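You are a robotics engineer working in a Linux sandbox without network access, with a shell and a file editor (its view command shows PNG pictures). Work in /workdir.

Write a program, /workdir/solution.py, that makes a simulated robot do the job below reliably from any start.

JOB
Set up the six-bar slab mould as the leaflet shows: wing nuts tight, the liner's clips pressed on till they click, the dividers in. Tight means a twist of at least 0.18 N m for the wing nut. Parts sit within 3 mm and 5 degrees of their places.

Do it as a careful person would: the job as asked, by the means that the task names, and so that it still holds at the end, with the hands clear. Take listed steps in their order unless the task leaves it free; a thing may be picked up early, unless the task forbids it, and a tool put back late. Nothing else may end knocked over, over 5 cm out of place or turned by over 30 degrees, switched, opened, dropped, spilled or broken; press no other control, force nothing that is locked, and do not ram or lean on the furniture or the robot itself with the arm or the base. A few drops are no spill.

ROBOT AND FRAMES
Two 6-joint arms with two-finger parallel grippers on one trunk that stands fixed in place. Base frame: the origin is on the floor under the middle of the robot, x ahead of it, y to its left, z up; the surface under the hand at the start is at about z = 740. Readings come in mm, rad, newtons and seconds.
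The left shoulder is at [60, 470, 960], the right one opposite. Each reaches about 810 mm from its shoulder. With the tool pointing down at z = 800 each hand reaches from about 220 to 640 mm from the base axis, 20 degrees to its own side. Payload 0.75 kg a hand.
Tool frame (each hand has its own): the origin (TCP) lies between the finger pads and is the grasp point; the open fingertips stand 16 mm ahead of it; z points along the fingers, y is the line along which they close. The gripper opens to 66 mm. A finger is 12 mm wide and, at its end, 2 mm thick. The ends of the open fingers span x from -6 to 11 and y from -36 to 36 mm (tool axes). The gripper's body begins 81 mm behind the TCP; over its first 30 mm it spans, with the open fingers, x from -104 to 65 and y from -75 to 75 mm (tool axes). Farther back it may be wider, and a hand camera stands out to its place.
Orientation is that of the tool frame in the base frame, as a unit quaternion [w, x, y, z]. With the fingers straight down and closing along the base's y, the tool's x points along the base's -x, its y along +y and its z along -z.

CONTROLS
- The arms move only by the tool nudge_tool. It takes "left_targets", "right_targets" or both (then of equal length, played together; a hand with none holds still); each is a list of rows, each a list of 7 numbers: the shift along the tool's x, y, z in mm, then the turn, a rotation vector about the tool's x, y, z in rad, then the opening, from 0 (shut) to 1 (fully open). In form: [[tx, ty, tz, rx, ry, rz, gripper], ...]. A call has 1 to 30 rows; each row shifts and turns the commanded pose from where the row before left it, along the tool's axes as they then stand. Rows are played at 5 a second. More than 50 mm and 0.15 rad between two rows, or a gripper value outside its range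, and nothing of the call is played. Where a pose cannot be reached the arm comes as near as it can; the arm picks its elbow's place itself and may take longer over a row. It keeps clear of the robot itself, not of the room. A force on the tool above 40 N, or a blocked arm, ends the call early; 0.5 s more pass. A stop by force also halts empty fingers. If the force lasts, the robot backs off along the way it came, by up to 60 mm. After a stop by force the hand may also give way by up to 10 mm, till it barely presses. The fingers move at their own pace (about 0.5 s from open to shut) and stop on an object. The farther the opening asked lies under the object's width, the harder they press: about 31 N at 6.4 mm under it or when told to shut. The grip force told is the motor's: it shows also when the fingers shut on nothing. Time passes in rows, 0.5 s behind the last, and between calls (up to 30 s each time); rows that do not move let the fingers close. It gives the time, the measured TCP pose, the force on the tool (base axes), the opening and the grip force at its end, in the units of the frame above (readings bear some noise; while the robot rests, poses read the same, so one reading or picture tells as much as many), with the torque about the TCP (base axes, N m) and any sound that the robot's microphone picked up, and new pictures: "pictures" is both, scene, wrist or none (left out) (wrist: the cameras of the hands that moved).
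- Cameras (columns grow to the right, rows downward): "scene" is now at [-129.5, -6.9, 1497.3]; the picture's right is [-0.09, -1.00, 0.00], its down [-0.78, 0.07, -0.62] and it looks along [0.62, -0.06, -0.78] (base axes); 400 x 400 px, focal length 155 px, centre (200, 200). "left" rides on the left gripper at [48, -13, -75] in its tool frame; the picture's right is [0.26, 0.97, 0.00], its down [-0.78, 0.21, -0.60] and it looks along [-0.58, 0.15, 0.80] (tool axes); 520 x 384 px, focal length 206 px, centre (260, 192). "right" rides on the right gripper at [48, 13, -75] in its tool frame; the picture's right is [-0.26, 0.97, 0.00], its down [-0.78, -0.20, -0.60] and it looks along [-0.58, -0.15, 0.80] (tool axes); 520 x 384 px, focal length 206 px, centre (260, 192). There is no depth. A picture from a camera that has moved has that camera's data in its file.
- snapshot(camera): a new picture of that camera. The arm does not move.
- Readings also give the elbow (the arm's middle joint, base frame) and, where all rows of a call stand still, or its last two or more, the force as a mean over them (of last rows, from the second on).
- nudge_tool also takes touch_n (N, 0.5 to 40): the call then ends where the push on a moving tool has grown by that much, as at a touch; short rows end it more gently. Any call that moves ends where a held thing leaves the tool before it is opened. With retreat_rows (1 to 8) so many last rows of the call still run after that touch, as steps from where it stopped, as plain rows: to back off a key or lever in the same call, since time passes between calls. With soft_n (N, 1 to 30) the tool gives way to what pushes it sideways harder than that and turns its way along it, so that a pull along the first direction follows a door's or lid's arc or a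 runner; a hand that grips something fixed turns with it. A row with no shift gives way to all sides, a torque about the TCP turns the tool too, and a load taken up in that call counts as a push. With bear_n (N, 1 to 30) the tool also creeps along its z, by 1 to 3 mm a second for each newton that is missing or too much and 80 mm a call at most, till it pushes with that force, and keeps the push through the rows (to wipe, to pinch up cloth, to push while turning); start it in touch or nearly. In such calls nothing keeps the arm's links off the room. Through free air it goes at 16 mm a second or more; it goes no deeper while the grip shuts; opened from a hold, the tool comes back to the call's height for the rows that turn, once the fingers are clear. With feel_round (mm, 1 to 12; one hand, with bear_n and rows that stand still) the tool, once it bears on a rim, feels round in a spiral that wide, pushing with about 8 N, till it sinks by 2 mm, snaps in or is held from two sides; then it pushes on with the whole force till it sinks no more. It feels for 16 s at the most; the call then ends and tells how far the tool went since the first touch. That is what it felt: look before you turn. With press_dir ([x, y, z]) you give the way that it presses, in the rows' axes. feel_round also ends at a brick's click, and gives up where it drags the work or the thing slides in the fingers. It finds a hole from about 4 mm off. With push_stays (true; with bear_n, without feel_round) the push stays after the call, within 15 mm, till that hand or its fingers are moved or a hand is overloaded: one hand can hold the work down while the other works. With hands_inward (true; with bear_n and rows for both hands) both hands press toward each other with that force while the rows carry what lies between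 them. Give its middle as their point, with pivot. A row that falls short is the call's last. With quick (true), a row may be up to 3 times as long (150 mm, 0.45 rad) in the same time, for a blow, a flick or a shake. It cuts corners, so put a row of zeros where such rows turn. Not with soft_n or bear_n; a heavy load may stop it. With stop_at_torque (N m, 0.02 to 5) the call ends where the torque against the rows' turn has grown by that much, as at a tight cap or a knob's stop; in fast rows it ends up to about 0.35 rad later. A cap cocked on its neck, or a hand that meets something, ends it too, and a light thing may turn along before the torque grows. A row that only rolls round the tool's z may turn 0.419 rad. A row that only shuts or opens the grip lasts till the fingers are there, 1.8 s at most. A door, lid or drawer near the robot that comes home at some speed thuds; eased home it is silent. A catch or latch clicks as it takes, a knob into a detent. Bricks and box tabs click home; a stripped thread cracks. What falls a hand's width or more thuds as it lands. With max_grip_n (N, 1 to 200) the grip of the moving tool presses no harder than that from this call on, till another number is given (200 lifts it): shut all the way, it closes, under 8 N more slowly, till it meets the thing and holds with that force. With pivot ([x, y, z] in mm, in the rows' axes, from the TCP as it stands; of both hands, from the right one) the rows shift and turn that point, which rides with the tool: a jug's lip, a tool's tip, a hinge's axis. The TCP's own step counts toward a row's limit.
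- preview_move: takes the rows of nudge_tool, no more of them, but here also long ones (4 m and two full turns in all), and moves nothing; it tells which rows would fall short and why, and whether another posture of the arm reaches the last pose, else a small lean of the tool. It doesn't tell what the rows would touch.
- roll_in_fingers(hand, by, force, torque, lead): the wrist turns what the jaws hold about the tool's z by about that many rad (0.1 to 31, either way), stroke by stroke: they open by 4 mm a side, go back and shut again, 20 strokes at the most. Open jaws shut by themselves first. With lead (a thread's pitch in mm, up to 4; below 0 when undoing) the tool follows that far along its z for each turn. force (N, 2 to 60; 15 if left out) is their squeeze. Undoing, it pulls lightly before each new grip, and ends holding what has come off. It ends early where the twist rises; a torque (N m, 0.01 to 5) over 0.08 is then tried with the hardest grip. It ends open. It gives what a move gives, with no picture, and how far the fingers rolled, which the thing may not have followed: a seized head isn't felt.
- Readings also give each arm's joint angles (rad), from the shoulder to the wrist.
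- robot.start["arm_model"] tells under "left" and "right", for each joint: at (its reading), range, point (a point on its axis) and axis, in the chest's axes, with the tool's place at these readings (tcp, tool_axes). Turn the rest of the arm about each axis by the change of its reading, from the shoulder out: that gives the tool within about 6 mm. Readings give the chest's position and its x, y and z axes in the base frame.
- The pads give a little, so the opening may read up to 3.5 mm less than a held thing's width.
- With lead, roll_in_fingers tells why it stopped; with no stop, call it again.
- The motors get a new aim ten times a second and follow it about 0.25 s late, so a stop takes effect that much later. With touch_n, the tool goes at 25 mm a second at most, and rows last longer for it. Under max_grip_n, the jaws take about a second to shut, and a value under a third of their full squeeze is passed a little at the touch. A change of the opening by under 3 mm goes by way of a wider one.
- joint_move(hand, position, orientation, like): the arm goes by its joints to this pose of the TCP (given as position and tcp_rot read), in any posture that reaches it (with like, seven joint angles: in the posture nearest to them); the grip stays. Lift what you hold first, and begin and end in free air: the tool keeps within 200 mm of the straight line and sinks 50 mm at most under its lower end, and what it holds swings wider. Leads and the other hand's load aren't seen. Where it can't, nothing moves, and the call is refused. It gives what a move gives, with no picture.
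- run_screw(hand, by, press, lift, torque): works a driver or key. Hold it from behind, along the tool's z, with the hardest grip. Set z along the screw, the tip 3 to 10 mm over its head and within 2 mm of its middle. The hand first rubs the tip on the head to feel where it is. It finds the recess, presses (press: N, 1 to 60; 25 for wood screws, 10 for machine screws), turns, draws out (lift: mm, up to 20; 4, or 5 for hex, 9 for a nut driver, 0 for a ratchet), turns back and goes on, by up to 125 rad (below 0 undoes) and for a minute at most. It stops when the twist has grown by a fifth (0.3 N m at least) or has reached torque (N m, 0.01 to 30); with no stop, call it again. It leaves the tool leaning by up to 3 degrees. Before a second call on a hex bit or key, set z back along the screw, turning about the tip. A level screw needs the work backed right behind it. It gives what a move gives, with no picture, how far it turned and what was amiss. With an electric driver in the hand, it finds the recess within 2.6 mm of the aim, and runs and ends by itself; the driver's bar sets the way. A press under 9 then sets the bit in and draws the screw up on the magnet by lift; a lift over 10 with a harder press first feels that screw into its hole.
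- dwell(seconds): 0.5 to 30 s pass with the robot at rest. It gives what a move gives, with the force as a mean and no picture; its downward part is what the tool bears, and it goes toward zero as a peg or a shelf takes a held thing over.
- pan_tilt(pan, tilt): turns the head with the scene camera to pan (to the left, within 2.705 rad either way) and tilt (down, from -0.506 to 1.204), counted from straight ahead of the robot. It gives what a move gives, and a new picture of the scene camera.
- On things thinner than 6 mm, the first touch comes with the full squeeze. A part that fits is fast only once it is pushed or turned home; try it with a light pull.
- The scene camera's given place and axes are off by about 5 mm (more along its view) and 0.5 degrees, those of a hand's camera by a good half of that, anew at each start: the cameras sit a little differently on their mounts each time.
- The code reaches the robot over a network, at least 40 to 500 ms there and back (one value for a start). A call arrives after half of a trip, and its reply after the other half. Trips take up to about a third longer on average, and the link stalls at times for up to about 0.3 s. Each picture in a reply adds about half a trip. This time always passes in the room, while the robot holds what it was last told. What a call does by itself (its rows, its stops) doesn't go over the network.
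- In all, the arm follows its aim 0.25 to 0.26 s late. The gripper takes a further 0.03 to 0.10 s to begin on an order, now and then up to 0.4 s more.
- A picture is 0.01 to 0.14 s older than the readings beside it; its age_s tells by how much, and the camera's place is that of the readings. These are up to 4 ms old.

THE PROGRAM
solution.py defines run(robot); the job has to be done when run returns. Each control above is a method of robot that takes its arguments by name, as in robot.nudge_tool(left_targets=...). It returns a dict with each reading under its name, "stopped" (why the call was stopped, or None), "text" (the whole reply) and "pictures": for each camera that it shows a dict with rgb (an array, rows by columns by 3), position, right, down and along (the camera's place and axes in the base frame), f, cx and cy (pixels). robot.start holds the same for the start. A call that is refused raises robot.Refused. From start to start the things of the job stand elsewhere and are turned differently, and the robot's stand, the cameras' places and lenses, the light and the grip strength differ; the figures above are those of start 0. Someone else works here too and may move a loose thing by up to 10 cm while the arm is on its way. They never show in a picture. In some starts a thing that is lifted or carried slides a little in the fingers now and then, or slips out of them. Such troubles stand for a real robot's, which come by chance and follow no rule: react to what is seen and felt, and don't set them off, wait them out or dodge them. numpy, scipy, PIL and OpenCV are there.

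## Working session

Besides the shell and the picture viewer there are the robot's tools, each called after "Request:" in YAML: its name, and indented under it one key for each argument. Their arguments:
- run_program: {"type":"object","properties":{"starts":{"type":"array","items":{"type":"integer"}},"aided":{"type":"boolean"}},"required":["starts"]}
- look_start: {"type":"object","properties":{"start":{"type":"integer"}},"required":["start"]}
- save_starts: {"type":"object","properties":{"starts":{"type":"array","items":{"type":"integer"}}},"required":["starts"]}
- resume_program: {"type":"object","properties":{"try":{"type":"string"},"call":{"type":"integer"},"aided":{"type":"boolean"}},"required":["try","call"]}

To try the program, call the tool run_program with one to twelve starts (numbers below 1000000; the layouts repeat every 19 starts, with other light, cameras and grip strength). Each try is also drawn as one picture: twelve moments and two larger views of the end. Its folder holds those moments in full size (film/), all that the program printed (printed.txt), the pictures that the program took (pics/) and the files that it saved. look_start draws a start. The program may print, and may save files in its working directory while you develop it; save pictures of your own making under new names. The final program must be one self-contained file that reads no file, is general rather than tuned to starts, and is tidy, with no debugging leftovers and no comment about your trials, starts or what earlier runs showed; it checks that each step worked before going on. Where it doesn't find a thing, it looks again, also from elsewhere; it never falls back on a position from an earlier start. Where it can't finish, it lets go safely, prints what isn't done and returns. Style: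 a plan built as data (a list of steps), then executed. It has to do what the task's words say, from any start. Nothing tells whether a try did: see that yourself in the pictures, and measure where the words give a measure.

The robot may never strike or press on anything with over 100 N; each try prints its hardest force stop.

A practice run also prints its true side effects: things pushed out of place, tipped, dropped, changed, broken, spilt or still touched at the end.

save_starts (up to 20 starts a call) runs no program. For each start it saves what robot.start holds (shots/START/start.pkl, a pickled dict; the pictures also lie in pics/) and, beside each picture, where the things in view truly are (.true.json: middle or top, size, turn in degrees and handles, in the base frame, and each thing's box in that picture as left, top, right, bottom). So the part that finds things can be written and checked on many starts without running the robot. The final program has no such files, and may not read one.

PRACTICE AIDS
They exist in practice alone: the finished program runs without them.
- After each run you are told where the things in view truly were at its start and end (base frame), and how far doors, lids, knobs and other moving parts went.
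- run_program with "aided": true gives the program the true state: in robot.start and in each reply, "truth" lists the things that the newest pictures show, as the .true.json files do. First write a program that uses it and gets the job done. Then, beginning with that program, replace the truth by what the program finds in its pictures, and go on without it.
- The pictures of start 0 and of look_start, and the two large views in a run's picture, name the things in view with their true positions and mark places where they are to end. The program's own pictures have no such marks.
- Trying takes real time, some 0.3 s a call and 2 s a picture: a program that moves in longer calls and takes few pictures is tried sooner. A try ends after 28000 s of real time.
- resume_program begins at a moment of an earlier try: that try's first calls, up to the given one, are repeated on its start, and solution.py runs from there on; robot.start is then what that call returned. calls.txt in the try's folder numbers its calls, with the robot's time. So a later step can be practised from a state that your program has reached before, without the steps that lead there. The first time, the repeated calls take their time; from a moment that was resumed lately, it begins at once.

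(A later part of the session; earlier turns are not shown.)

```bash
cd /workdir && cat src/a_*.py src/b_*.py
```

```text
"""Set up the six-bar slab mould with two soft arms and their hand cameras.

All poses are 4x4 matrices in the frame of the green board: origin in the middle of its top, x away from the
robot, y to the left, z up, in mm. One Kalman filter holds the poses of the parts and the errors of both arms,
and every hand picture corrects it by the edges of the parts' models. PLAN, at the end, lists the work.
"""
import re
from collections import Counter
from contextlib import suppress
from dataclasses import dataclass
from functools import lru_cache
from itertools import chain, islice, product

import cv2
import numpy as np
from scipy import ndimage
from scipy.spatial import ConvexHull, cKDTree
from scipy.spatial.transform import Rotation


class Trouble(Exception):
    """A step did not work out."""


# ---------------------------------------------------------------- poses

X, Y, Z = np.eye(3)
DEGREE = np.pi / 180


def frame(rotation=None, origin=(0, 0, 0)):
    pose = np.eye(4)
    if rotation is not None:
        pose[:3, :3] = rotation
    pose[:3, 3] = origin
    return pose


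def shift(x=0.0, y=0.0, z=0.0):
    return frame(None, (x, y, z))


def turn(axis, angle):
    """Rotation about axis 0, 1 or 2; an array of angles gives an array of poses."""
    angle = np.asarray(angle, float)
    pose = np.broadcast_to(np.eye(4), angle.shape + (4, 4)).copy()
    i, j = (axis + 1) % 3, (axis + 2) % 3
    pose[..., i, i] = pose[..., j, j] = np.cos(angle)
    pose[..., j, i] = np.sin(angle)
    pose[..., i, j] = -np.sin(angle)
    return pose


def inverse(pose):
    return np.linalg.inv(pose)


def apply(pose, points):
    return np.asarray(points, float) @ np.swapaxes(pose[..., :3, :3], -1, -2) + (
        pose[:3, 3] if pose.ndim == 2 else pose[..., None, :3, 3])


def from_vector(step):
    return frame(Rotation.from_rotvec(step[3:]).as_matrix(), step[:3])


def to_vector(pose):
    return np.r_[pose[:3, 3], Rotation.from_matrix(pose[:3, :3]).as_rotvec()]


def adjoint(pose):
    """Carries a small motion (shift, turn) from the axes of a pose to the outer ones."""
    rotation, result = pose[:3, :3], np.zeros((6, 6))
    result[:3, :3] = result[3:, 3:] = rotation
    result[:3, 3:] = np.cross(pose[:3, 3], rotation.T).T
    return result


def norm(vectors):
    return np.linalg.norm(vectors, axis=-1)


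def unit(vectors):
    return vectors / (norm(vectors)[..., None] + 1e-12)


def heading(pose):
    return np.arctan2(pose[1, 0], pose[0, 0])


def spread(shift_mm, turn_degrees):
    """Covariance of a pose from standard deviations, each one number or three."""
    return np.diag(np.r_[np.ones(3) * shift_mm, np.ones(3) * turn_degrees * DEGREE] ** 2)


def settled(pose, floor):
    """The upright pose nearest to this one, standing at the floor's height."""
    return shift(pose[0, 3], pose[1, 3], floor) @ turn(2, heading(pose))


# ---------------------------------------------------------------- models of the things

# Tones of each material (see `tones`) on a face that looks up and on an upright one, and how much its hue varies.
COLOURS = {
    'room': ((4.3, 0.1, -0.2), (4.3, 0.1, -0.2), 0.6), 'table': ((4.9, 0, 0), (4.0, 0, -0.1), 0.12),
    'green': ((4.95, -0.23, -0.23), (3.9, 0.1, -0.5), 0.15), 'base': ((5.5, 0.08, -0.4), (3.9, 0.7, -1.2), 0.3),
    'wood': ((5.15, 0.5, -0.7), (4.35, 0.7, -1.2), 0.33), 'batten': ((5.3, 0.4, -0.65), (4.0, 0.45, -0.85), 0.3),
    'white': ((5.5, 0.05, -0.07), (5.05, 0.07, -0.16), 0.15), 'blue': ((5.2, -0.85, 0.6), (4.2, -0.5, 0.5), 0.35),
    'steel': ((5.1, 0.05, -0.1), (4.5, 0.1, -0.2), 0.5), 'hole': ((3.7, 0.7, -1.0), (3.7, 0.7, -1.0), 0.8),
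    'black': ((4.4, 0.05, -0.05), (3.7, 0.0, -0.2), 0.38), 'gloss': ((4.2, 0.05, -0.1), (3.7, 0.2, -0.4), 0.7),
    'wire': ((5.0, 0.1, -0.25), (5.0, 0.1, -0.25), 0.7)}
MATERIALS = list(COLOURS)
MAX_FACES = 14


class Solid:
    """A convex piece of one material."""

    def __init__(self, points, material):
        self.points, self.material = np.array(points, float), MATERIALS.index(material)
        self.hull = ConvexHull(self.points)
        _, first = np.unique(np.round(self.hull.equations, 4), axis=0, return_index=True)
        planes = self.hull.equations[first]
        self.planes = np.resize(planes, (MAX_FACES, 4))
        on_plane = (np.abs(self.points @ planes[:, :3].T + planes[:, 3]) < 1e-3).astype(int)
        self.edges = self.points[np.argwhere(np.triu(on_plane @ on_plane.T >= 2, 1))]
        self.corners = np.array(list(product(*zip(self.points.min(0), self.points.max(0)))))

    def skin(self, step):
        """Points all over the surface, about `step` apart."""
        found = []
        for a, b, c in self.points[self.hull.simplices]:
            count = int(2 * max(norm(b - a), norm(c - a), norm(c - b)) / step) + 1
            i, j = np.triu_indices(count + 1)
            found.append(a + np.outer(i, b - a) / count + np.outer(count - j, c - a) / count)
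        found = np.vstack(found)
        _, first = np.unique(np.floor(found / step), axis=0, return_index=True)
        return np.vstack([self.points, found[first]])


def block(xs, ys, zs, material):
    return Solid(list(product(xs, ys, zs)), material)


def taper(low, high, material):
    """The solid between two rectangles, each given as (xs, ys, z)."""
    return Solid([(x, y, z) for xs, ys, z in (low, high) for x in xs for y in ys], material)


def rod(x, y, radius, zs, material):
    angles = np.arange(12) * np.pi / 6
    return Solid([(x + radius * np.cos(a), y + radius * np.sin(a), z) for a in angles for z in zs], material)


class Shape:
    """Solids that move as one, with points along their edges."""

    def __init__(self, solids, step=1.0):
        self.solids = solids
        self.planes = np.array([solid.planes for solid in solids])
        self.corners = np.array([solid.corners for solid in solids])
        self.materials = np.array([solid.material for solid in solids])
        self.points = np.vstack([solid.points for solid in solids])
        self.low, self.high = self.points.min(0), self.points.max(0)
        self.centre, self.radius = (self.low + self.high) / 2, norm(self.high - self.low) / 2
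        dots, steps = [], []
        for start, end in np.vstack([solid.edges for solid in solids]):
            count = int(round(norm(end - start) / step))
            dots += [start + np.outer(np.arange(count) + 0.5, end - start) / max(count, 1)]
            steps += [np.tile((end - start) / max(count, 1), (count, 1))]
        self.dots, self.steps = np.vstack(dots), np.vstack(steps)

    @lru_cache(maxsize=None)
    def skin(self, step):
        return np.vstack([solid.skin(step) for solid in self.solids])


def depth_outside(shape, points):
    """Roughly how far each point lies outside a shape; negative inside."""
    return (points @ np.swapaxes(shape.planes[..., :3], 1, 2) + shape.planes[:, None, :, 3]).max(2).min(0)


BOTH = (1, -1)
TABLE = -9.4
BASE_X, BASE_TOP, WALL_TOP, STUD_TOP = 40.0, 14.0, 76.0, 84.0
STUD_X, STUD_Y, GROOVE_Y, LINER_FLOOR = 74.0, 128.0, 101.5, 4.0


def board_shape():
    """The table, the board, the battens round the base and the rack of the dividers."""
    solids = [block((-150, 150), (-425, 425), (TABLE, -0.6), 'green'),
              block((-204, 612), (-600, 600), (TABLE - 30, TABLE), 'table')]
    for s in BOTH:
        solids += [block((BASE_X + s * 96, BASE_X + s * 106), (-87, 87), (0, 7), 'batten'),
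                   block((BASE_X - 57.5, BASE_X + 57.5), (s * 146, s * 156), (0, 7), 'batten')]
        solids += [block(xs, (-308 + s * 40, -292 + s * 40), (0, 20), 'batten')
                   for xs in ((-140, -127), (-123, -82), (-78, -37), (-33, -20))]
    return Shape(solids, 2.0)


def base_shape(x0=0.0):
    studs = [rod(x0 + x * STUD_X, y * STUD_Y, 2.8, (BASE_TOP, STUD_TOP), 'steel') for x, y in product(BOTH, BOTH)]
    return Shape([block((x0 - 95, x0 + 95), (-145, 145), (2, BASE_TOP), 'base')] + studs)


def long_wall_shape():
    """Its grooves are on the +y side."""
    solids = [block((-145, 145), (-9, 3), (0, 62), 'wood'),
              block((7 - GROOVE_Y, GROOVE_Y - 7), (3, 9), (0, 62), 'wood')]
    for s in BOTH:
        solids += [block((s * (GROOVE_Y + 7), s * 145), (3, 9), (0, 62), 'wood'),
                   rod(s * STUD_Y, 0, 3.6, (-0.05, 62.05), 'hole')]
    return Shape(solids)


def liner_shape():
    solids = [block((-94, 94), (-64, 64), (0, LINER_FLOOR), 'white')]
    for s in BOTH:
        solids += [block((-94, 94), (s * 60, s * 64), (0, 62), 'white'),
                   block((s * 90, s * 94), (-64, 64), (0, 62), 'white')]
        solids += [block((s * 85, s * 90), (k * 2.1, k * 4.1), (LINER_FLOOR, 44), 'white') for k in BOTH]
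    return Shape(solids)


def divider_shape(half_length, slots, back):
    """A plate whose slots, at the given places along it, leave only the heights `back`."""
    ends = [-half_length] + [x + s * 2.6 for x in slots for s in (-1, 1)] + [half_length]
    solids = [block(ends[i:i + 2], (-1.5, 1.5), (0, 56), 'blue') for i in range(0, len(ends), 2)]
    return Shape(solids + [block((-half_length, half_length), (-1.5, 1.5), back, 'blue')])


def clip_shape(close):
    """From close by its sides mirror what is near, and its wire handles show."""
    coat = 'gloss' if close else 'black'
    bends = np.array([(-9, 4.7), (-4.1, 17.5), (-6.6, 26), (-5.3, 26.9), (5.3, 26.9), (6.6, 26), (4.1, 17.5), (9, 4.7)])
    solids = [block((-15.3, 15.3), (-13.7, 13.7), (17.5, 28.5), coat)]
    for s in BOTH:
        hip, knee, toe = (((-16, 16), (s * (outer - 1.4), s * outer), z) for outer, z in ((13.7, 17.5), (14.1, 5.5), (15.5, 0)))
        solids += [taper(knee, hip, coat), taper(toe, knee, coat)]
        for ends in (bends[[i, i + 1]] for i in (0, 1, 3, 5, 6) if close):
            across = unit(ends[1] - ends[0])[::-1] * (0.65, -0.65)
            solids.append(Solid([(x, s * (14.5 + 0.6 * abs(k)), z) for k in (-1, 0, 1) for x, z in ends + k * across], 'wire'))
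    return Shape(solids)


def nut_shape():
    outline = ((6, 2), (12, 4.2), (17.5, 12.5), (14.6, 17.5), (11.6, 18), (9.1, 17.8), (6, 9))
    wings = [Solid([(s * x, y, z) for x, z in outline for y in (-1.3, 1.3)], 'steel') for s in BOTH]
    return Shape([rod(0, 0, 6.3, (0, 9), 'steel'), rod(0, 0, 3.1, (8, 9.05), 'hole')] + wings)


@lru_cache(maxsize=None)
def hand_shape(opening, side):
    """Fingers, gripper body, camera and wrist in the tool's axes; the camera is turned to one side."""
    solids = []
    for s in BOTH:
        tip, knuckle, root, foot = (
            (xs, (s * (opening / 2 + inner), s * (opening / 2 + outer)), z) for xs, inner, outer, z in (
                ((-5, 6), 0, 2.5, 16), ((-17, 19.5), 3, 23, -38), ((-24, 28), 5, 26, -58), ((-24, 24), 0, 26, -81)))
        solids += [taper(tip, knuckle, 'black'), taper(knuckle, root, 'black'), taper(root, foot, 'black')]
    camera = apply(turn(2, -0.26 * side), list(product((28, 63), (-20, 20), (-111, -72))))
    solids += [block((-30, 30), (-75, 75), (-111, -81), 'black'), Solid(camera, 'black'),
               block((-104, -30), (-24, 24), (-122, -81), 'black'), block((-36, 36), (-36, 36), (-235, -111), 'black')]
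    return Shape(solids, 50.0)


HALF_TURN = turn(2, np.pi)


@dataclass(frozen=True, eq=False)
class Kind:
    name: str
    shape: Shape
    mass: float = 0.0
    twins: tuple = (np.eye(4), HALF_TURN)  # the poses in which it looks the same
    lying: tuple = ()  # the turns (axis, degrees) at which it can lie other than upright
    close_up: Shape = None  # with details that show only from close by

    @property
    def small(self):
        return self.shape.radius < 40

    @property
    def material(self):
        return MATERIALS[self.shape.materials[0]]

    def resting(self, rotation):
        """The pose in which it is turned so and rests on the origin."""
        points = apply(rotation, self.shape.points)
        return shift(*-(points.min(0) + points.max(0))[:2] / 2, -points[:, 2].min()) @ rotation

    def rests(self):
        """The poses in which it stands or lies on the origin."""
        return [self.resting(turn(axis, angle * DEGREE)) for axis, angle in ((0, 0),) + self.lying]


def upended(height):
    return shift(z=height) @ turn(1, np.pi)


BOARD = Kind('board', board_shape())
BASE = Kind('base', base_shape())
EMPTY_NEST = Kind('board with the base', Shape(BOARD.shape.solids + base_shape(BASE_X).solids))
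LONG_WALL = Kind('long wall', long_wall_shape(), 0.19, (np.eye(4), upended(62)), ((0, 90), (0, -90)))
END_WALL = Kind('end wall', Shape([block((-70.5, 70.5), (-6, 6), (0, 62), 'wood')]), 0.06,
                (np.eye(4), HALF_TURN, upended(62), upended(62) @ HALF_TURN), ((0, 90),))
NUT = Kind('wing nut', nut_shape(), 0.01, lying=((0, 104), (1, 35)))
LINER = Kind('liner', liner_shape(), 0.2)
CLIP = Kind('clip', clip_shape(False), 0.01, lying=((0, 90), (1, 90), (0, 180)), close_up=clip_shape(True))
LONG_DIVIDER = Kind('long divider', divider_shape(89, (-30, 30), (0, 27)), 0.03, lying=((0, 90),))
SHORT_DIVIDER = Kind('short divider', divider_shape(59, (0,), (29, 56)), 0.02, lying=((0, 90),))
PLATES = (LONG_WALL, END_WALL, LONG_DIVIDER, SHORT_DIVIDER)
```

```bash
cd /workdir && cat src/d_*.py src/e_*.py
```

```text
# ---------------------------------------------------------------- one arm

FULL_OPENING = 66.0
UPPER_ARM, FOREARM, HAND_LENGTH = np.hypot(60, 300), 300.0, 200.0
JOINT_RANGE = np.array([[-1.2, 2.2], [-1.7, 1.21], [0.1, 2.9], [-2.9, 2.9], [-1.75, 2.0], [-2.98, 2.98]])
SAG = np.array([0, 2.65, 2.0, 19, 7, 0]) * 1e-3  # rad for each N m of weight
FRICTION = np.array([5, 4.7, 3.5, 1.5, 2, 6]) * 1e-3  # rad that a joint trails its command
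FRICTION_BY_LOAD = np.array([0, 1, 1, 0, 0, 0]) * 1e-3
LEVER = np.array([500, 500, 400, 120, 200, 80])  # roughly how far the hand moves for one rad of each joint
FOREARM_SKIN = rod(0, 0, 42, (0, FOREARM), 'black').skin(20)


def read_pose(reply, name):
    return frame(Rotation.from_quat(np.roll(reply[name + '_tcp_rot'], -1)).as_matrix(), reply[name + '_position'])


def read_camera(picture):
    axes = np.column_stack([picture[axis] for axis in ('right', 'down', 'along')])
    return frame(Rotation.from_matrix(axes).as_matrix(), picture['position'])


class Arm:
    """Kinematics of an arm, with what has been learnt about its errors."""

    def __init__(self, name, side, reply, board):
        self.name, self.side = name, side
        self.shoulder = shift(60, 470 * side, 960)
        self.base = inverse(board) @ self.shoulder
        self.offsets, self.wobble = np.zeros(6), np.zeros(6)
        self.held, self.grasp, self.hold, self.grip = None, None, 0.0, FULL_OPENING
        self.sightings, self.tints = 0, []
        self.read(reply)
        self.mount = inverse(self.shoulder @ self.links(self.joints)[6]) @ read_camera(reply['pictures'][name])
        self.aim = None  # the joint angles of the commanded pose, while they are known
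        self.drift = np.zeros(6)  # how far they have been found to stray since the last absolute move

    def links(self, joints):
        """Frames of the six joints and of the tool, from the shoulder."""
        pose, frames = np.eye(4), []
        for i, link in enumerate((0, 0, (60, 0, 300), (0, 0, FOREARM), 0, 0)):
            angle = joints[..., i]
            pose = pose @ frame(None, link) @ (turn(1, angle) if i in (1, 2, 4) else turn(2, -self.side * angle))
            frames.append(pose)
        return frames + [pose @ shift(z=HAND_LENGTH)]

    def axes(self, frames):
        """A point on each joint's axis, and its direction."""
        return (np.array([pose[:3, 3] for pose in frames[:6]]),
                np.array([pose[:3, 1] if i in (1, 2, 4) else -self.side * pose[:3, 2] for i, pose in enumerate(frames[:6])]))

    def read(self, reply):
        """Takes the joint angles from a reply, refined by its finer reading of the tool's place."""
        joints = np.delete(reply[self.name + '_joint angles'], 2)
        frames = self.links(joints)
        origins, axes = self.axes(frames)
        jacobian = np.cross(axes, frames[6][:3, 3] - origins).T
        miss = reply[self.name + '_position'] - apply(self.shoulder, frames[6][:3, 3])
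        self.joints = joints + jacobian.T @ np.linalg.solve(jacobian @ jacobian.T + 300 ** 2 * np.eye(3), miss)
        self.opening = reply[self.name + '_grip_width']
        self.twist = reply[self.name + '_ft_torque'] @ frames[6][:3, 2]

    def tool(self, joints=None):
        joints = self.joints if joints is None else joints
        return self.base @ self.links(joints + self.offsets)[6] @ from_vector(self.wobble)

    def camera(self):
        return self.tool() @ self.mount

    def solve(self, poses, near=None):
        """Joint angles for tool poses, and how awkward they are: infinitely so out of reach."""
        poses = inverse(self.base) @ poses @ inverse(from_vector(self.wobble))
        wrist = poses[..., :3, 3] - HAND_LENGTH * poses[..., :3, 2]
        distance, bend = norm(wrist), np.arctan2(60, 300)
        yaw = np.arctan2(wrist[..., 1], wrist[..., 0])
        shoulder = np.arctan2(norm(wrist[..., :2]), wrist[..., 2]) - bend - np.arccos(
            np.clip((UPPER_ARM ** 2 + distance ** 2 - FOREARM ** 2) / (2 * UPPER_ARM * distance), -1, 1))
        elbow = bend + np.arccos(np.clip((distance ** 2 - UPPER_ARM ** 2 - FOREARM ** 2) / (2 * UPPER_ARM * FOREARM), -1, 1))
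        rest = inverse(turn(2, yaw) @ turn(1, shoulder + elbow)) @ poses
        choices = np.stack([np.stack([
            -self.side * yaw, shoulder, elbow, -self.side * np.arctan2(s * rest[..., 1, 2], s * rest[..., 0, 2]),
            s * np.arccos(np.clip(rest[..., 2, 2], -1, 1)),
            -self.side * np.arctan2(s * rest[..., 2, 1], -s * rest[..., 2, 0])], -1) for s in BOTH]) - self.offsets
        room = np.minimum(choices - JOINT_RANGE[:, 0], JOINT_RANGE[:, 1] - choices).min(-1)
        cost = (np.maximum(distance - 570, 0) / 20) ** 2 + 3 * np.exp(-(choices[..., 4] / 0.25) ** 2)
        cost = cost + 0.15 * choices[..., 3] ** 2 + 1.5 * (choices[..., 4] < 0) + np.exp(-np.maximum(room, 0) / 0.1)
        cost = np.where((room > 0) & (distance < 603), cost, np.inf)
        flipped = np.argmin(cost if near is None else norm((choices - near)[..., :5]), axis=0) == 1
        return np.where(flipped[..., None], choices[1], choices[0]), np.where(flipped, cost[1], cost[0])

    def weight(self, joints, push=0.0):
        """Torque about each joint, in N m, of gravity and of pushing down with so many newtons."""
        frames = self.links(joints)
        point = apply(self.held.place, self.held.kind.shape.centre) if self.held else (0, 0, 16)
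        masses = [(1, 0.8, (42, 0, 210)), (2, 0.75, (0, 0, 195)), (6, 0.9, (-8, 0, -110)),
                  (6, (self.held.kind.mass if self.held else 0.0) - push / 9.81, point)]
        origins, axes = self.axes(frames)
        return sum((np.cross(apply(frames[link], centre) - origins, -9.81e-3 * mass * Z) * axes).sum(1)
                   * (np.arange(6) <= link) for link, mass, centre in masses)

    def command(self, joints, before, push=0.0):
        """The command that brings the soft joints from `before` to `joints`."""
        weight = self.weight(joints, push)
        way = np.clip((joints - before) * LEVER / 0.3, -1, 1)
        return joints - SAG * weight + way * (FRICTION + FRICTION_BY_LOAD * np.abs(weight))

    def trim(self, joints):
        """The commanded pose drifts from call to call. Learns how far, after a move to `joints` through free air."""
        change = 0.4 * (self.joints - joints)
        self.aim, self.drift = self.aim + change, self.drift + change
        if norm(change * LEVER) > 6 or norm(self.drift * LEVER) > 14:
            self.aim = None

    def shape(self, opening=None):
        return hand_shape(round(self.opening if opening is None else opening), self.side)

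    def cloud(self, joints, step=12, opening=None):
        """Points on the hand, on what it holds and on the forearm."""
        points = self.shape(opening).skin(step)
        if self.held:
            points = np.vstack([points, apply(self.held.place, self.held.kind.shape.skin(step))])
        frames = self.links(joints + self.offsets)
        return np.concatenate([apply(self.base @ frames[6], points), apply(self.base @ frames[2], FOREARM_SKIN)], -2)


# ---------------------------------------------------------------- what is known about the scene

ARM_STATES, MAX_PARTS = 24, 18
WOBBLE = spread(0.4, 0.14)  # the part of an arm's error that changes with its posture
EDGE_ON = spread((4, 0, 4), (0, 4, 0))  # what a hand's camera cannot tell about a plate between its fingers


def in_part_axes(covariance, place):
    carry = adjoint(inverse(place))
    return carry @ covariance @ carry.T


class Part:
    """A thing on the table or in a hand; `place` is its pose on the board or in the holder's tool,
    `goal` its pose on the base, `slack` the covariance of a jump that it may make at any time,
    and `refusals` how often it has not gone home where it sits."""

    def __init__(self, kind, place, slot):
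        self.kind, self.place, self.slot = kind, place, slot
        self.holder, self.goal, self.slack = None, None, None
        self.inspected, self.seated, self.refusals, self.misses, self.sightings = False, False, 0, 0, 0

    @property
    def pose(self):
        return self.holder.tool() @ self.place if self.holder else self.place

    @property
    def middle(self):
        return apply(self.pose, self.kind.shape.centre)


class World:
    """The Kalman filter. For each arm it has six states each for the joints' offsets, the shoulder's pose,
    the camera's mount and the wobble; for each part it has six."""

    def __init__(self, reply, board):
        self.arms = [Arm('left', 1, reply, board), Arm('right', -1, reply, board)]
        self.board, self.parts = Part(BOARD, np.eye(4), None), []
        self.surveyed, self.missing = False, []
        self.covariance = np.eye(2 * ARM_STATES + 6 * MAX_PARTS)
        self.common = np.zeros((len(self.covariance), 6))  # how a motion of the board shows in the states
        for i, arm in enumerate(self.arms):
            arm.slot = i * ARM_STATES
            for k, block_ in enumerate((np.diag((np.array([1, 1, 1, 1.3, 1.3, 4]) * DEGREE) ** 2), spread(2.5, 0.3),
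                                        spread((2, 2, 4), 0.35), WOBBLE)):
                self.forget(arm.slot + 6 * k, block_)
            self.common[arm.slot + 6:arm.slot + 12] = adjoint(inverse(arm.base))
        self.covariance += self.common @ spread((14, 10, 2), (0.1, 0.1, 0.9)) @ self.common.T

    def forget(self, slot, covariance):
        states = slice(slot, slot + 6)
        self.covariance[states] = self.covariance[:, states] = 0
        self.covariance[states, states] = covariance

    def add(self, kind, pose, covariance):
        taken = {part.slot for part in self.parts}
        slot = next(slot for slot in range(2 * ARM_STATES, len(self.covariance), 6) if slot not in taken)
        self.parts.append(Part(kind, pose, slot))
        self.forget(slot, covariance)
        return self.parts[-1]

    def put(self, part, pose, covariance, holder=None):
        """Sets a part's pose anew, on the table or in a hand."""
        if part.holder:
            part.holder.held = None
        part.holder, part.place = holder, inverse(holder.tool()) @ pose if holder else pose
        part.misses, part.slack = 0, None
        if holder:
            holder.held, holder.hold = part, holder.opening
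        self.forget(part.slot, covariance)

    def lose(self, part):
        """Forgets a part; it has to be looked for near where it was last."""
        self.put(part, part.pose, np.eye(6))
        self.parts.remove(part)
        self.missing.append(part)
        part.seated = False

    def loosen(self, part, covariance):
        self.covariance[part.slot:part.slot + 6, part.slot:part.slot + 6] += covariance

    def jolt(self):
        """Allows for the loose board, and the mould between its battens, having been pushed a little."""
        mould = np.zeros(self.common.shape)
        for part in self.parts:
            mould[part.slot:part.slot + 6] = part.seated * adjoint(inverse(part.pose))
        for motion, size in ((self.common, 1.0), (mould, 0.5)):
            self.covariance += motion @ spread((size, size, 0), (0, 0, size / 10)) @ motion.T

    def other(self, arm):
        return self.arms[arm is self.arms[0]]

    def things(self, without=()):
        return [(part.kind.shape, part.pose) for part in [self.board] + self.parts if part not in without]

    def read(self, reply):
        for arm in self.arms:
            before = arm.joints
            arm.read(reply)
            kept = np.exp(-norm((arm.joints - before) * LEVER) / 150)
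            states = slice(arm.slot + 18, arm.slot + 24)
            arm.wobble = arm.wobble * kept
            self.covariance[states] *= kept
            self.covariance[:, states] *= kept
            self.covariance[states, states] += (1 - kept ** 2) * WOBBLE

    def tool_motion(self, arm):
        """How the states move the tool, in the board's axes."""
        result = np.zeros((6, len(self.covariance)))
        origins, axes = arm.axes([arm.base @ link for link in arm.links(arm.joints + arm.offsets)])
        result[:, arm.slot:arm.slot + 6] = np.c_[np.cross(origins, axes), axes].T
        result[:, arm.slot + 6:arm.slot + 12] = adjoint(arm.base)
        result[:, arm.slot + 18:arm.slot + 24] = adjoint(arm.tool())
        return result

    def part_motion(self, part):
        result = self.tool_motion(part.holder) if part.holder else np.zeros((6, len(self.covariance)))
        if part.slot:
            result[:, part.slot:part.slot + 6] = adjoint(part.pose)
        return result

    def seen_motion(self, part, arm):
        """How the states move a part against an arm's camera, in the part's axes."""
        camera = self.tool_motion(arm)
        camera[:, arm.slot + 12:arm.slot + 18] = adjoint(arm.camera())
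        return adjoint(inverse(part.pose)) @ (self.part_motion(part) - camera)

    def doubt(self, part):
        """How far, in mm, the rim of a part may lie from where it is believed to be."""
        if not part.slot:
            return 0.0
        variances = np.diag(self.covariance)[part.slot:part.slot + 6]
        return np.sqrt(variances[:3].sum() + variances[3:].sum() * part.kind.shape.radius ** 2 / 2)

    def correct(self, link, information, pull):
        """Kalman update by a measurement of `link @ states`, given in information form."""
        cross = self.covariance @ link.T
        gain = cross @ inverse(np.eye(len(link)) + information @ link @ cross)
        change = gain @ pull
        self.covariance -= gain @ information @ cross.T
        self.covariance = (self.covariance + self.covariance.T) / 2
        for arm in self.arms:
            offsets, base, mount, wobble = change[arm.slot:arm.slot + ARM_STATES].reshape(4, 6)
            arm.offsets, arm.wobble = arm.offsets + offsets, arm.wobble + wobble
            arm.base, arm.mount = arm.base @ from_vector(base), arm.mount @ from_vector(mount)
        for part in self.parts:
            part.place = part.place @ from_vector(change[part.slot:part.slot + 6])

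    def view(self, arm, picture):
        view = View(picture, arm.camera())
        other = self.other(arm)
        view.hide([apply(arm.tool(), solid.points) for solid in arm.shape().solids[:6]]
                  + [apply(other.tool(), solid.points) for solid in other.shape().solids]
                  + [other.cloud(other.joints)[-len(FOREARM_SKIN)::3]])
        if len(arm.tints) < 5:
            arm.tints.append(view.green_tint(self.things()))
        view.tones -= np.median(arm.tints, 0)
        return view

    def measure(self, arm, view, part, others, tries=1):
        """Fits one part to a view and learns from it."""
        close = norm(part.middle - view.camera[:3, 3]) < 125
        shape, pose = close and part.kind.close_up or part.kind.shape, part.pose
        link = self.seen_motion(part, arm)
        floor = spread(0.15, 0.15 / shape.radius / DEGREE)
        prior = link @ self.covariance @ link.T + floor
        fit = best_fit([view], shape, pose, prior, others, tries)
        edge_on = part.holder is arm and part.kind in PLATES
        bias = in_part_axes(EDGE_ON, part.place) * edge_on
        for growth, enough, needed in ((1, 0.5, 0.66), (9, 0.45, 0.76)) if edge_on else ((1, 0.8, 0.62), (9, 0.55, 0.74)):
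            if part.slack is not None and fit and fit.count >= 12 and fit.share < enough:
                wide = best_fit([view], shape, pose, prior + growth * part.slack, others, 6)
                if wide is None or wide.share < max(needed, fit.share + 0.1):
                    continue
                jump = to_vector(inverse(pose) @ wide.pose)
                if wide.share * wide.count - fit.share * fit.count > 10 + 3 * jump @ inverse(prior + part.slack) @ jump:
                    note('jump', arm.name, part.kind.name, fit.share * 100, fit.count, wide.share * 100, wide.count, to_vector(inverse(pose) @ wide.pose))
                    self.loosen(part, growth * part.slack)
                    fit, prior, bias = wide, prior + growth * part.slack, bias / 9
        if fit is None or fit.count < 12:
            return None
        if fit.share < 0.5:
            part.misses += fit.count > 25
            return fit
        part.misses, part.sightings, arm.sightings = 0, part.sightings + 1, arm.sightings + 1
        damping = inverse(np.eye(6) + fit.information @ (floor + bias))
        pull = (fit.information + inverse(prior)) @ to_vector(inverse(pose) @ fit.pose)
        self.correct(link, damping @ fit.information, damping @ pull)
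        view.camera = arm.camera()
        return fit

    def absorb(self, arm, picture):
        """Learns from a hand's picture, from the best known part to the least known one."""
        view = self.view(arm, picture)
        if not arm.sightings:
            self.measure(arm, view, Part(EMPTY_NEST, np.eye(4), None), [], tries=6)
        for part in sorted([self.board] + self.parts, key=self.doubt):
            self.measure(arm, view, part, self.things([part]))
        return view


def leaflet_height(x, y):
    """The room that the leaflet takes up, which leans behind the board."""
    return np.clip((x - 180) * 2.2 - 3 * np.maximum(np.abs(y - 10) - 235, 0), TABLE, 270)


def heights(things, xs, ys):
    """The height of the highest of these things over each point of a square grid."""
    result = np.full((len(xs), len(ys)), TABLE, np.float32)
    solids = [apply(pose, solid.points) for shape, pose in things for solid in shape.solids]
    for points in sorted(solids, key=lambda points: points[:, 2].max()):
        cells = np.rint((points[:, 1::-1] - (ys[0], xs[0])) / (xs[1] - xs[0]) * 8).astype(np.int32)
        cv2.fillConvexPoly(result, cv2.convexHull(cells), float(points[:, 2].max()), shift=3)
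    return result


class Terrain:
    """Height map of all that stands on the table, the leaflet and the robot's deck, grown by three margins."""
    CELL, CORNER, CELLS = 2.0, np.array([-500.0, -760.0]), (560, 760)
    MARGINS = ((1, 0.0), (2, 3.0), (5, 10.0))  # cells sideways, mm upward

    def __init__(self, world, without=()):
        x, y = (self.CORNER[i] + self.CELL * np.arange(self.CELLS[i]) for i in (0, 1))
        tops = heights(world.things([arm.held for arm in world.arms] + list(without)), x, y)
        deck = np.where(x[:, None] < world.arms[0].base[0, 3] + 130, 95, TABLE if world.surveyed else 100)
        tops = np.maximum(tops, np.maximum(leaflet_height(x[:, None], y), deck).astype(np.float32))
        self.maps = np.array([cv2.dilate(tops, cv2.getStructuringElement(cv2.MORPH_ELLIPSE, (2 * cells + 1,) * 2)) + up
                              for cells, up in self.MARGINS])

    def clearance(self, points, margin):
        """Height of the lowest point over the terrain; `margin` may differ from point to point."""
        cells = np.clip(np.rint((points[..., :2] - self.CORNER) / self.CELL), 0, np.array(self.CELLS) - 1).astype(int)
        return (points[..., 2] - self.maps[margin, cells[..., 0], cells[..., 1]]).min(-1)

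    def hand_clearance(self, arm, tools, opening, margin):
        """The same for a hand at work: its fingers may come closer than its body, and their tips closer still."""
        points = arm.shape(opening).skin(5)
        return self.clearance(apply(tools, points), np.minimum((points[:, 2] < -15) * 1 + (points[:, 2] < -55), margin))
```

```bash
cd /workdir && cat src/f_*.py src/j_*.py
```

```text
# ---------------------------------------------------------------- moving the arms and looking

SIGHT = turn(1, -0.3)  # the direction in the tool's axes in which a hand's camera sees past the fingers
REST = np.array([0.1, -0.35, 1.75, 0, 1.35, 0])


def grid(*values):
    return [axis.ravel() for axis in np.meshgrid(*values, indexing='ij')]


def effort(change):
    """The size of a change of joint angles, as mm of travel."""
    return np.maximum(norm(change * LEVER), 250 * norm(change[..., 3:]))


def along(stops, top_speed, least_speed):
    """Joint angles along a polyline, in steps that grow to top_speed and shrink again toward its end."""
    marks = np.r_[0, np.cumsum(effort(np.diff(stops, axis=0)) + 1e-6)]
    places = [0.0]
    while places[-1] < marks[-1]:
        places.append(places[-1] + np.clip(min(30 + places[-1], 0.55 * (marks[-1] - places[-1])), least_speed, top_speed))
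    places = np.array(places[1:]) * marks[-1] / places[-1]
    return np.column_stack([np.interp(places, marks, joint) for joint in np.transpose(stops)])


class Mover:
    """Moves the arms clear of things and of each other, and keeps the world up to date."""

    def __init__(self, robot):
        self.robot, self.world, self.reply = robot, None, robot.start
        self.pictures = [robot.start['pictures']['scene']]  # those taken before the board is known
        self.clicks = 0  # how many clips were heard to snap on, and not to pop off again
        self.clicked = False  # whether the present clip is among them

    def take_in(self, mover, reply):
        """Reads the reply to an arm's move, and notices what has left a hand."""
        self.reply = reply
        self.world.read(reply)
        for sound in re.findall('snap|pop', reply['text'].partition('heard:')[2].partition('\n')[0]):
            self.clicked = sound == 'snap'
            self.clicks += 1 if self.clicked else -1
        if reply['stopped']:
            mover.aim = None
        for arm in self.world.arms:
            part = arm.held
            if part and arm.opening < 0.6:
                self.world.lose(part)
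                raise Trouble('the %s slipped out of the fingers' % part.kind.name)
            if part and arm.grasp and arm.opening < 0.85 * arm.hold - 2:
                arm.grasp = None
                raise Trouble('the %s turned in the fingers' % part.kind.name)

    def sync(self, arm, joints):
        """Goes to joint angles by an absolute move, after which the commanded pose is known."""
        aim = arm.command(joints, arm.joints)
        pose = arm.shoulder @ arm.links(aim)[6]
        try:
            reply = self.robot.joint_move(
                hand=arm.name, position=pose[:3, 3].tolist(), like=np.insert(aim, 2, 0).tolist(),
                orientation=np.roll(Rotation.from_matrix(pose[:3, :3]).as_quat(), 1).tolist())
        except self.robot.Refused as refusal:
            note('refused', str(refusal), arm.joints, joints, self.world.other(arm).joints)
            raise Trouble('the %s arm refuses a move: %s' % (arm.name, refusal))
        arm.aim, arm.drift = aim, np.zeros(6)
        self.take_in(arm, reply)
        if reply['stopped']:
            raise Trouble('the %s arm was stopped: %s' % (arm.name, reply['stopped']))

    def rows(self, arm, aim, grip):
        """Rows of nudge_tool that take the commanded pose to new joint angles."""
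        count = 1
        while True:
            poses = arm.links(np.linspace(arm.aim, aim, count + 1))[6]
            steps = np.array([to_vector(step) for step in inverse(poses[:-1]) @ poses[1:]])
            if norm(steps[:, :3]).max() < 145 and norm(steps[:, 3:]).max() < 0.44:
                arm.aim = aim
                return [step.tolist() + [grip / FULL_OPENING] for step in steps]
            count += 1

    def play(self, arm, path, grip=None, push=0.0, look=False, rest=0, **options):
        """Runs through joint angles, a row for each; `grip` is the opening and `push` a downward force,
        each one number for all rows or one for each. With `look` it ends in free air and returns the view."""
        if arm.aim is None:
            self.sync(arm, arm.joints)
        rows, before = [], arm.joints
        for joints, opening, force in zip(path, np.broadcast_to(arm.grip if grip is None else grip, len(path)),
                                          np.broadcast_to(push, len(path))):
            arm.grip = float(np.clip(opening, 0, FULL_OPENING))
            rows += self.rows(arm, arm.aim if joints is None else arm.command(joints, before, force), arm.grip)
            before = before if joints is None else joints
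        rows += [[0.0] * 6 + [arm.grip / FULL_OPENING]] * max(rest, int(look))
        if (norm(np.array(rows)[:, :6].reshape(-1, 2, 3)) > (49, 0.148)).any():
            options['quick'] = True
        for first in range(0, len(rows), 30):
            pictures = dict(pictures='wrist') if look and first + 30 >= len(rows) else {}
            reply = self.robot.nudge_tool(**{arm.name + '_targets': rows[first:first + 30]}, **pictures, **options)
            self.take_in(arm, reply)
            if reply['stopped']:
                raise Trouble('the %s arm was stopped: %s' % (arm.name, reply['stopped']))
            if 'out of reach' in reply['text']:
                arm.aim = None
                raise Trouble('the %s arm cannot reach a pose' % arm.name)
        if look:
            arm.trim(before)
            if not self.world.surveyed:
                self.pictures.append(reply['pictures'][arm.name])
            return self.world.absorb(arm, reply['pictures'][arm.name])
        return None

    def roll(self, arm, angle, step, torque):
        """Rolls the wrist alone to a joint angle; tells whether it met this torque on the way."""
        change = angle - arm.aim[5]
        count = int(abs(change) / step) + 1
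        rows = [[0, 0, 0, 0, 0, -arm.side * change / count, arm.grip / FULL_OPENING]] * count
        reply = self.robot.nudge_tool(**{arm.name + '_targets': rows}, stop_at_torque=torque)
        arm.aim = np.r_[arm.aim[:5], angle]
        self.take_in(arm, reply)
        return 'torque' in (reply['stopped'] or '')

    def look(self, arm):
        return self.world.absorb(arm, self.robot.snapshot(camera=arm.name)['pictures'][arm.name])

    def straight(self, arm, poses, step=20.0, joints=None):
        """Joint angles along straight lines through tool poses, from where the arm is or from `joints`."""
        joints = arm.joints if joints is None else joints
        start, path = arm.tool(joints), []
        for pose in poses:
            change = to_vector(inverse(start) @ pose)
            count = int(max(norm(change[:3]) / step, norm(change[3:]) / 0.12)) + 1
            for k in range(1, count + 1):
                before, joints = joints, arm.solve(start @ from_vector(change * k / count), joints)[0]
                if np.abs(joints - before).max() > 1:
                    raise Trouble('the %s wrist cannot follow a straight line' % arm.name)
                path.append(np.clip(joints, JOINT_RANGE[:, 0] - 0.05, JOINT_RANGE[:, 1] + 0.05))
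            start = pose
        return path

    def apart(self, cloud, tree, margin):
        """Whether each cloud of points stays a margin away from the points of a tree."""
        return np.isinf(tree.query(cloud, distance_upper_bound=margin)[0]).all(-1)

    def route(self, arm, goal, avoid_other=True):
        """The stops of a free path to joint angles: direct, or with the arm raised from the shoulder on the way."""
        terrain, other = Terrain(self.world), self.world.other(arm)
        tree = cKDTree(other.cloud(other.joints))
        up = -np.eye(6)[1]
        lifts = sorted(product((0, 0.1, 0.22, 0.4, 0.6), repeat=2), key=sum)
        for (margin, gap), (first, last) in product(((2, 40), (1, 18)), lifts):
            stops = [arm.joints] + [arm.joints + first * up] * (first > 0) + [goal + last * up] * (last > 0) + [goal]
            clouds = arm.cloud(along(stops, 14, 14), 8)
            ends = np.minimum(np.arange(len(clouds)), np.arange(len(clouds))[::-1]) < 2
            if (terrain.clearance(clouds, np.where(ends, 0, margin)[:, None]) > 0).all() and (
                    not avoid_other or self.apart(clouds[~ends, ::3], tree, gap).all()
                    and self.apart(clouds[ends, ::3], tree, 10).all()):
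                return stops
        return None

    def follow(self, arm, stops, grip=None, look=False):
        """Goes along a route. Rows cannot steer through a straight wrist, so that stretch goes by the joints."""
        path = along(stops, 50 if arm.held else 80, 18)
        straight = np.flatnonzero(np.abs(path[:, 4]) < 0.25)
        if len(straight) or abs(arm.joints[4]) < 0.25:
            first, last = (straight[0], straight[-1]) if len(straight) else (0, -1)
            if first > 1:
                self.play(arm, path[:first])
            last = min(last + 1, len(path) - 1)
            for index in range(last, first - 1, -4)[::-1]:
                self.sync(arm, path[index])
            path = path[min(last + 1, len(path) - 1):]
        view = self.play(arm, path, grip, look=look)
        if np.abs(arm.joints - stops[-1]).max() > 0.1:
            arm.aim = None
            raise Trouble('the %s arm did not get where it was sent' % arm.name)
        return view

    def park(self, arm):
        stops = self.route(arm, REST)
        if stops is None:
            raise Trouble('the %s arm finds no way back' % arm.name)
        self.follow(arm, stops)

    def travel(self, arm, goal, **options):
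        """Goes to joint angles by a free route; the other arm makes way if it must."""
        stops = self.route(arm, goal)
        if stops is None and self.route(arm, goal, avoid_other=False):
            self.park(self.world.other(arm))
            stops = self.route(arm, goal)
        if stops is None:
            raise Trouble('the %s arm finds no free way' % arm.name)
        return self.follow(arm, stops, **options)

    def viewpoints(self, arm, target, distances):
        """Postures in which the camera faces a point, with their cost and the direction from the point to it."""
        azimuth, slant, roll, distance = grid(np.arange(0, 360, 30) * DEGREE, np.array([8, 25, 40, 55, 68]) * DEGREE,
                                              np.arange(0, 360, 30) * DEGREE, distances)
        rays = frame(None, target) @ turn(2, azimuth) @ turn(1, np.pi + slant) @ turn(2, roll)
        rays[:, :3, 3] -= rays[:, :3, 2] * distance[:, None]
        joints, cost = arm.solve(rays @ inverse(frame(SIGHT[:3, :3], arm.mount[:3, 3])))
        cost = cost + norm((joints - arm.joints) * LEVER) / 300 + 1.5 * (joints[:, 4] < 0.25)
        within = np.isfinite(cost)
        return joints[within], cost[within], -rays[within, :3, 2]

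    def survey(self, arm, spots, distances=(230, 280)):
        """Pictures of spots on the table from above, each in a new posture of the wrist."""
        views, postures = [], []
        for spot in spots:
            joints, cost, directions = self.viewpoints(arm, (*spot, 0), distances)
            cost += 10 * (1 - directions[:, 2])
            for posture in postures:
                cost += 1.5 * np.exp(-norm(joints[:, 3:] - posture[3:]) ** 2)
            postures.append(self.first_free(arm, joints, cost))
            views.append(self.travel(arm, postures[-1], grip=FULL_OPENING, look=True))
        return views

    def first_free(self, arm, joints, cost):
        terrain = Terrain(self.world)
        for index in np.argsort(cost)[:300]:
            if terrain.clearance(arm.cloud(joints[index], 8, FULL_OPENING), 2) > 8:
                return joints[index]
        raise Trouble('the %s hand finds no place to look from' % arm.name)


# ---------------------------------------------------------------- the job

@dataclass(eq=False)
class Step:
    """Something to do. For a part it tells the place on the base: x, y, z and turn; see Seat for `entry` and `early`."""
    name: str
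    action: callable
    kind: Kind = None
    place: tuple = None
    entry: float = 0.0
    early: float = 0.0
    guide: Kind = None  # the seated part that it goes into, if that has play on the base


FAR, NEAR, LEFT, RIGHT = 1, -1, 1, -1
CORNERS = {'near left': (NEAR, LEFT), 'near right': (NEAR, RIGHT), 'far left': (FAR, LEFT), 'far right': (FAR, RIGHT)}
CLIP_X, CLIP_Y, DIVIDER_FOOT = 71.5, 62.0, BASE_TOP + LINER_FLOOR
ATTEMPTS = 8

PLAN = [
    Step('find the parts', Fitter.find_parts),
    Step('put on the far long wall', Fitter.insert, LONG_WALL, (FAR * STUD_X, 0, BASE_TOP, 90), 70, 55),
    Step('put on the near long wall', Fitter.insert, LONG_WALL, (NEAR * STUD_X, 0, BASE_TOP, -90), 70, 55),
    Step('put in the right end wall', Fitter.insert, END_WALL, (0, RIGHT * GROOVE_Y, BASE_TOP, 0), 62, 30),
    Step('put in the left end wall', Fitter.insert, END_WALL, (0, LEFT * GROOVE_Y, BASE_TOP, 0), 62, 30),
    *[Step('%s the %s wing nut' % (verb, corner), action, NUT, (x * STUD_X, y * STUD_Y, WALL_TOP, None), 8, 7)
      for corner, (x, y) in CORNERS.items() for verb, action in (('start', Fitter.start_nut), ('tighten', Fitter.tighten))],
    Step('put in the liner', Fitter.insert, LINER, (0, 0, BASE_TOP, 90), 62, 35),
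    *[Step('press on the %s clip' % corner, Fitter.clip_on, CLIP, (x * CLIP_X, y * CLIP_Y, WALL_TOP - 15.5, 90), 15.5)
      for corner, (x, y) in reversed(CORNERS.items())],
    Step('put in the long divider', Fitter.insert, LONG_DIVIDER, (0, 0, DIVIDER_FOOT, 90), 58, 20, LINER),
    Step('put in the left short divider', Fitter.insert, SHORT_DIVIDER, (0, LEFT * 30, DIVIDER_FOOT, 0), 58, 20, LONG_DIVIDER),
    Step('put in the right short divider', Fitter.insert, SHORT_DIVIDER, (0, RIGHT * 30, DIVIDER_FOOT, 0), 58, 20, LONG_DIVIDER),
    Step('check the mould', Fitter.review),
]


def run(robot):
    fitter = Fitter(robot)
    results, attempts = {}, Counter()

    def undone():
        return [step for step in PLAN if step not in results or results[step] and not results[step].seated]

    while undone() and attempts[undone()[0]] < ATTEMPTS:
        step = undone()[0]
        attempts[step] += 1
        try:
            results[step] = step.action(fitter, step)
        except (Trouble, robot.Refused, ValueError) as trouble:
            print('%s: %s' % (step.name, trouble))
            fitter.recover(anew=attempts[step] % 2 == 0)
    fitter.stand_back()
    print('Not done: %s.' % ', '.join(step.name for step in undone()) if undone() else 'The mould is set up.')
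```

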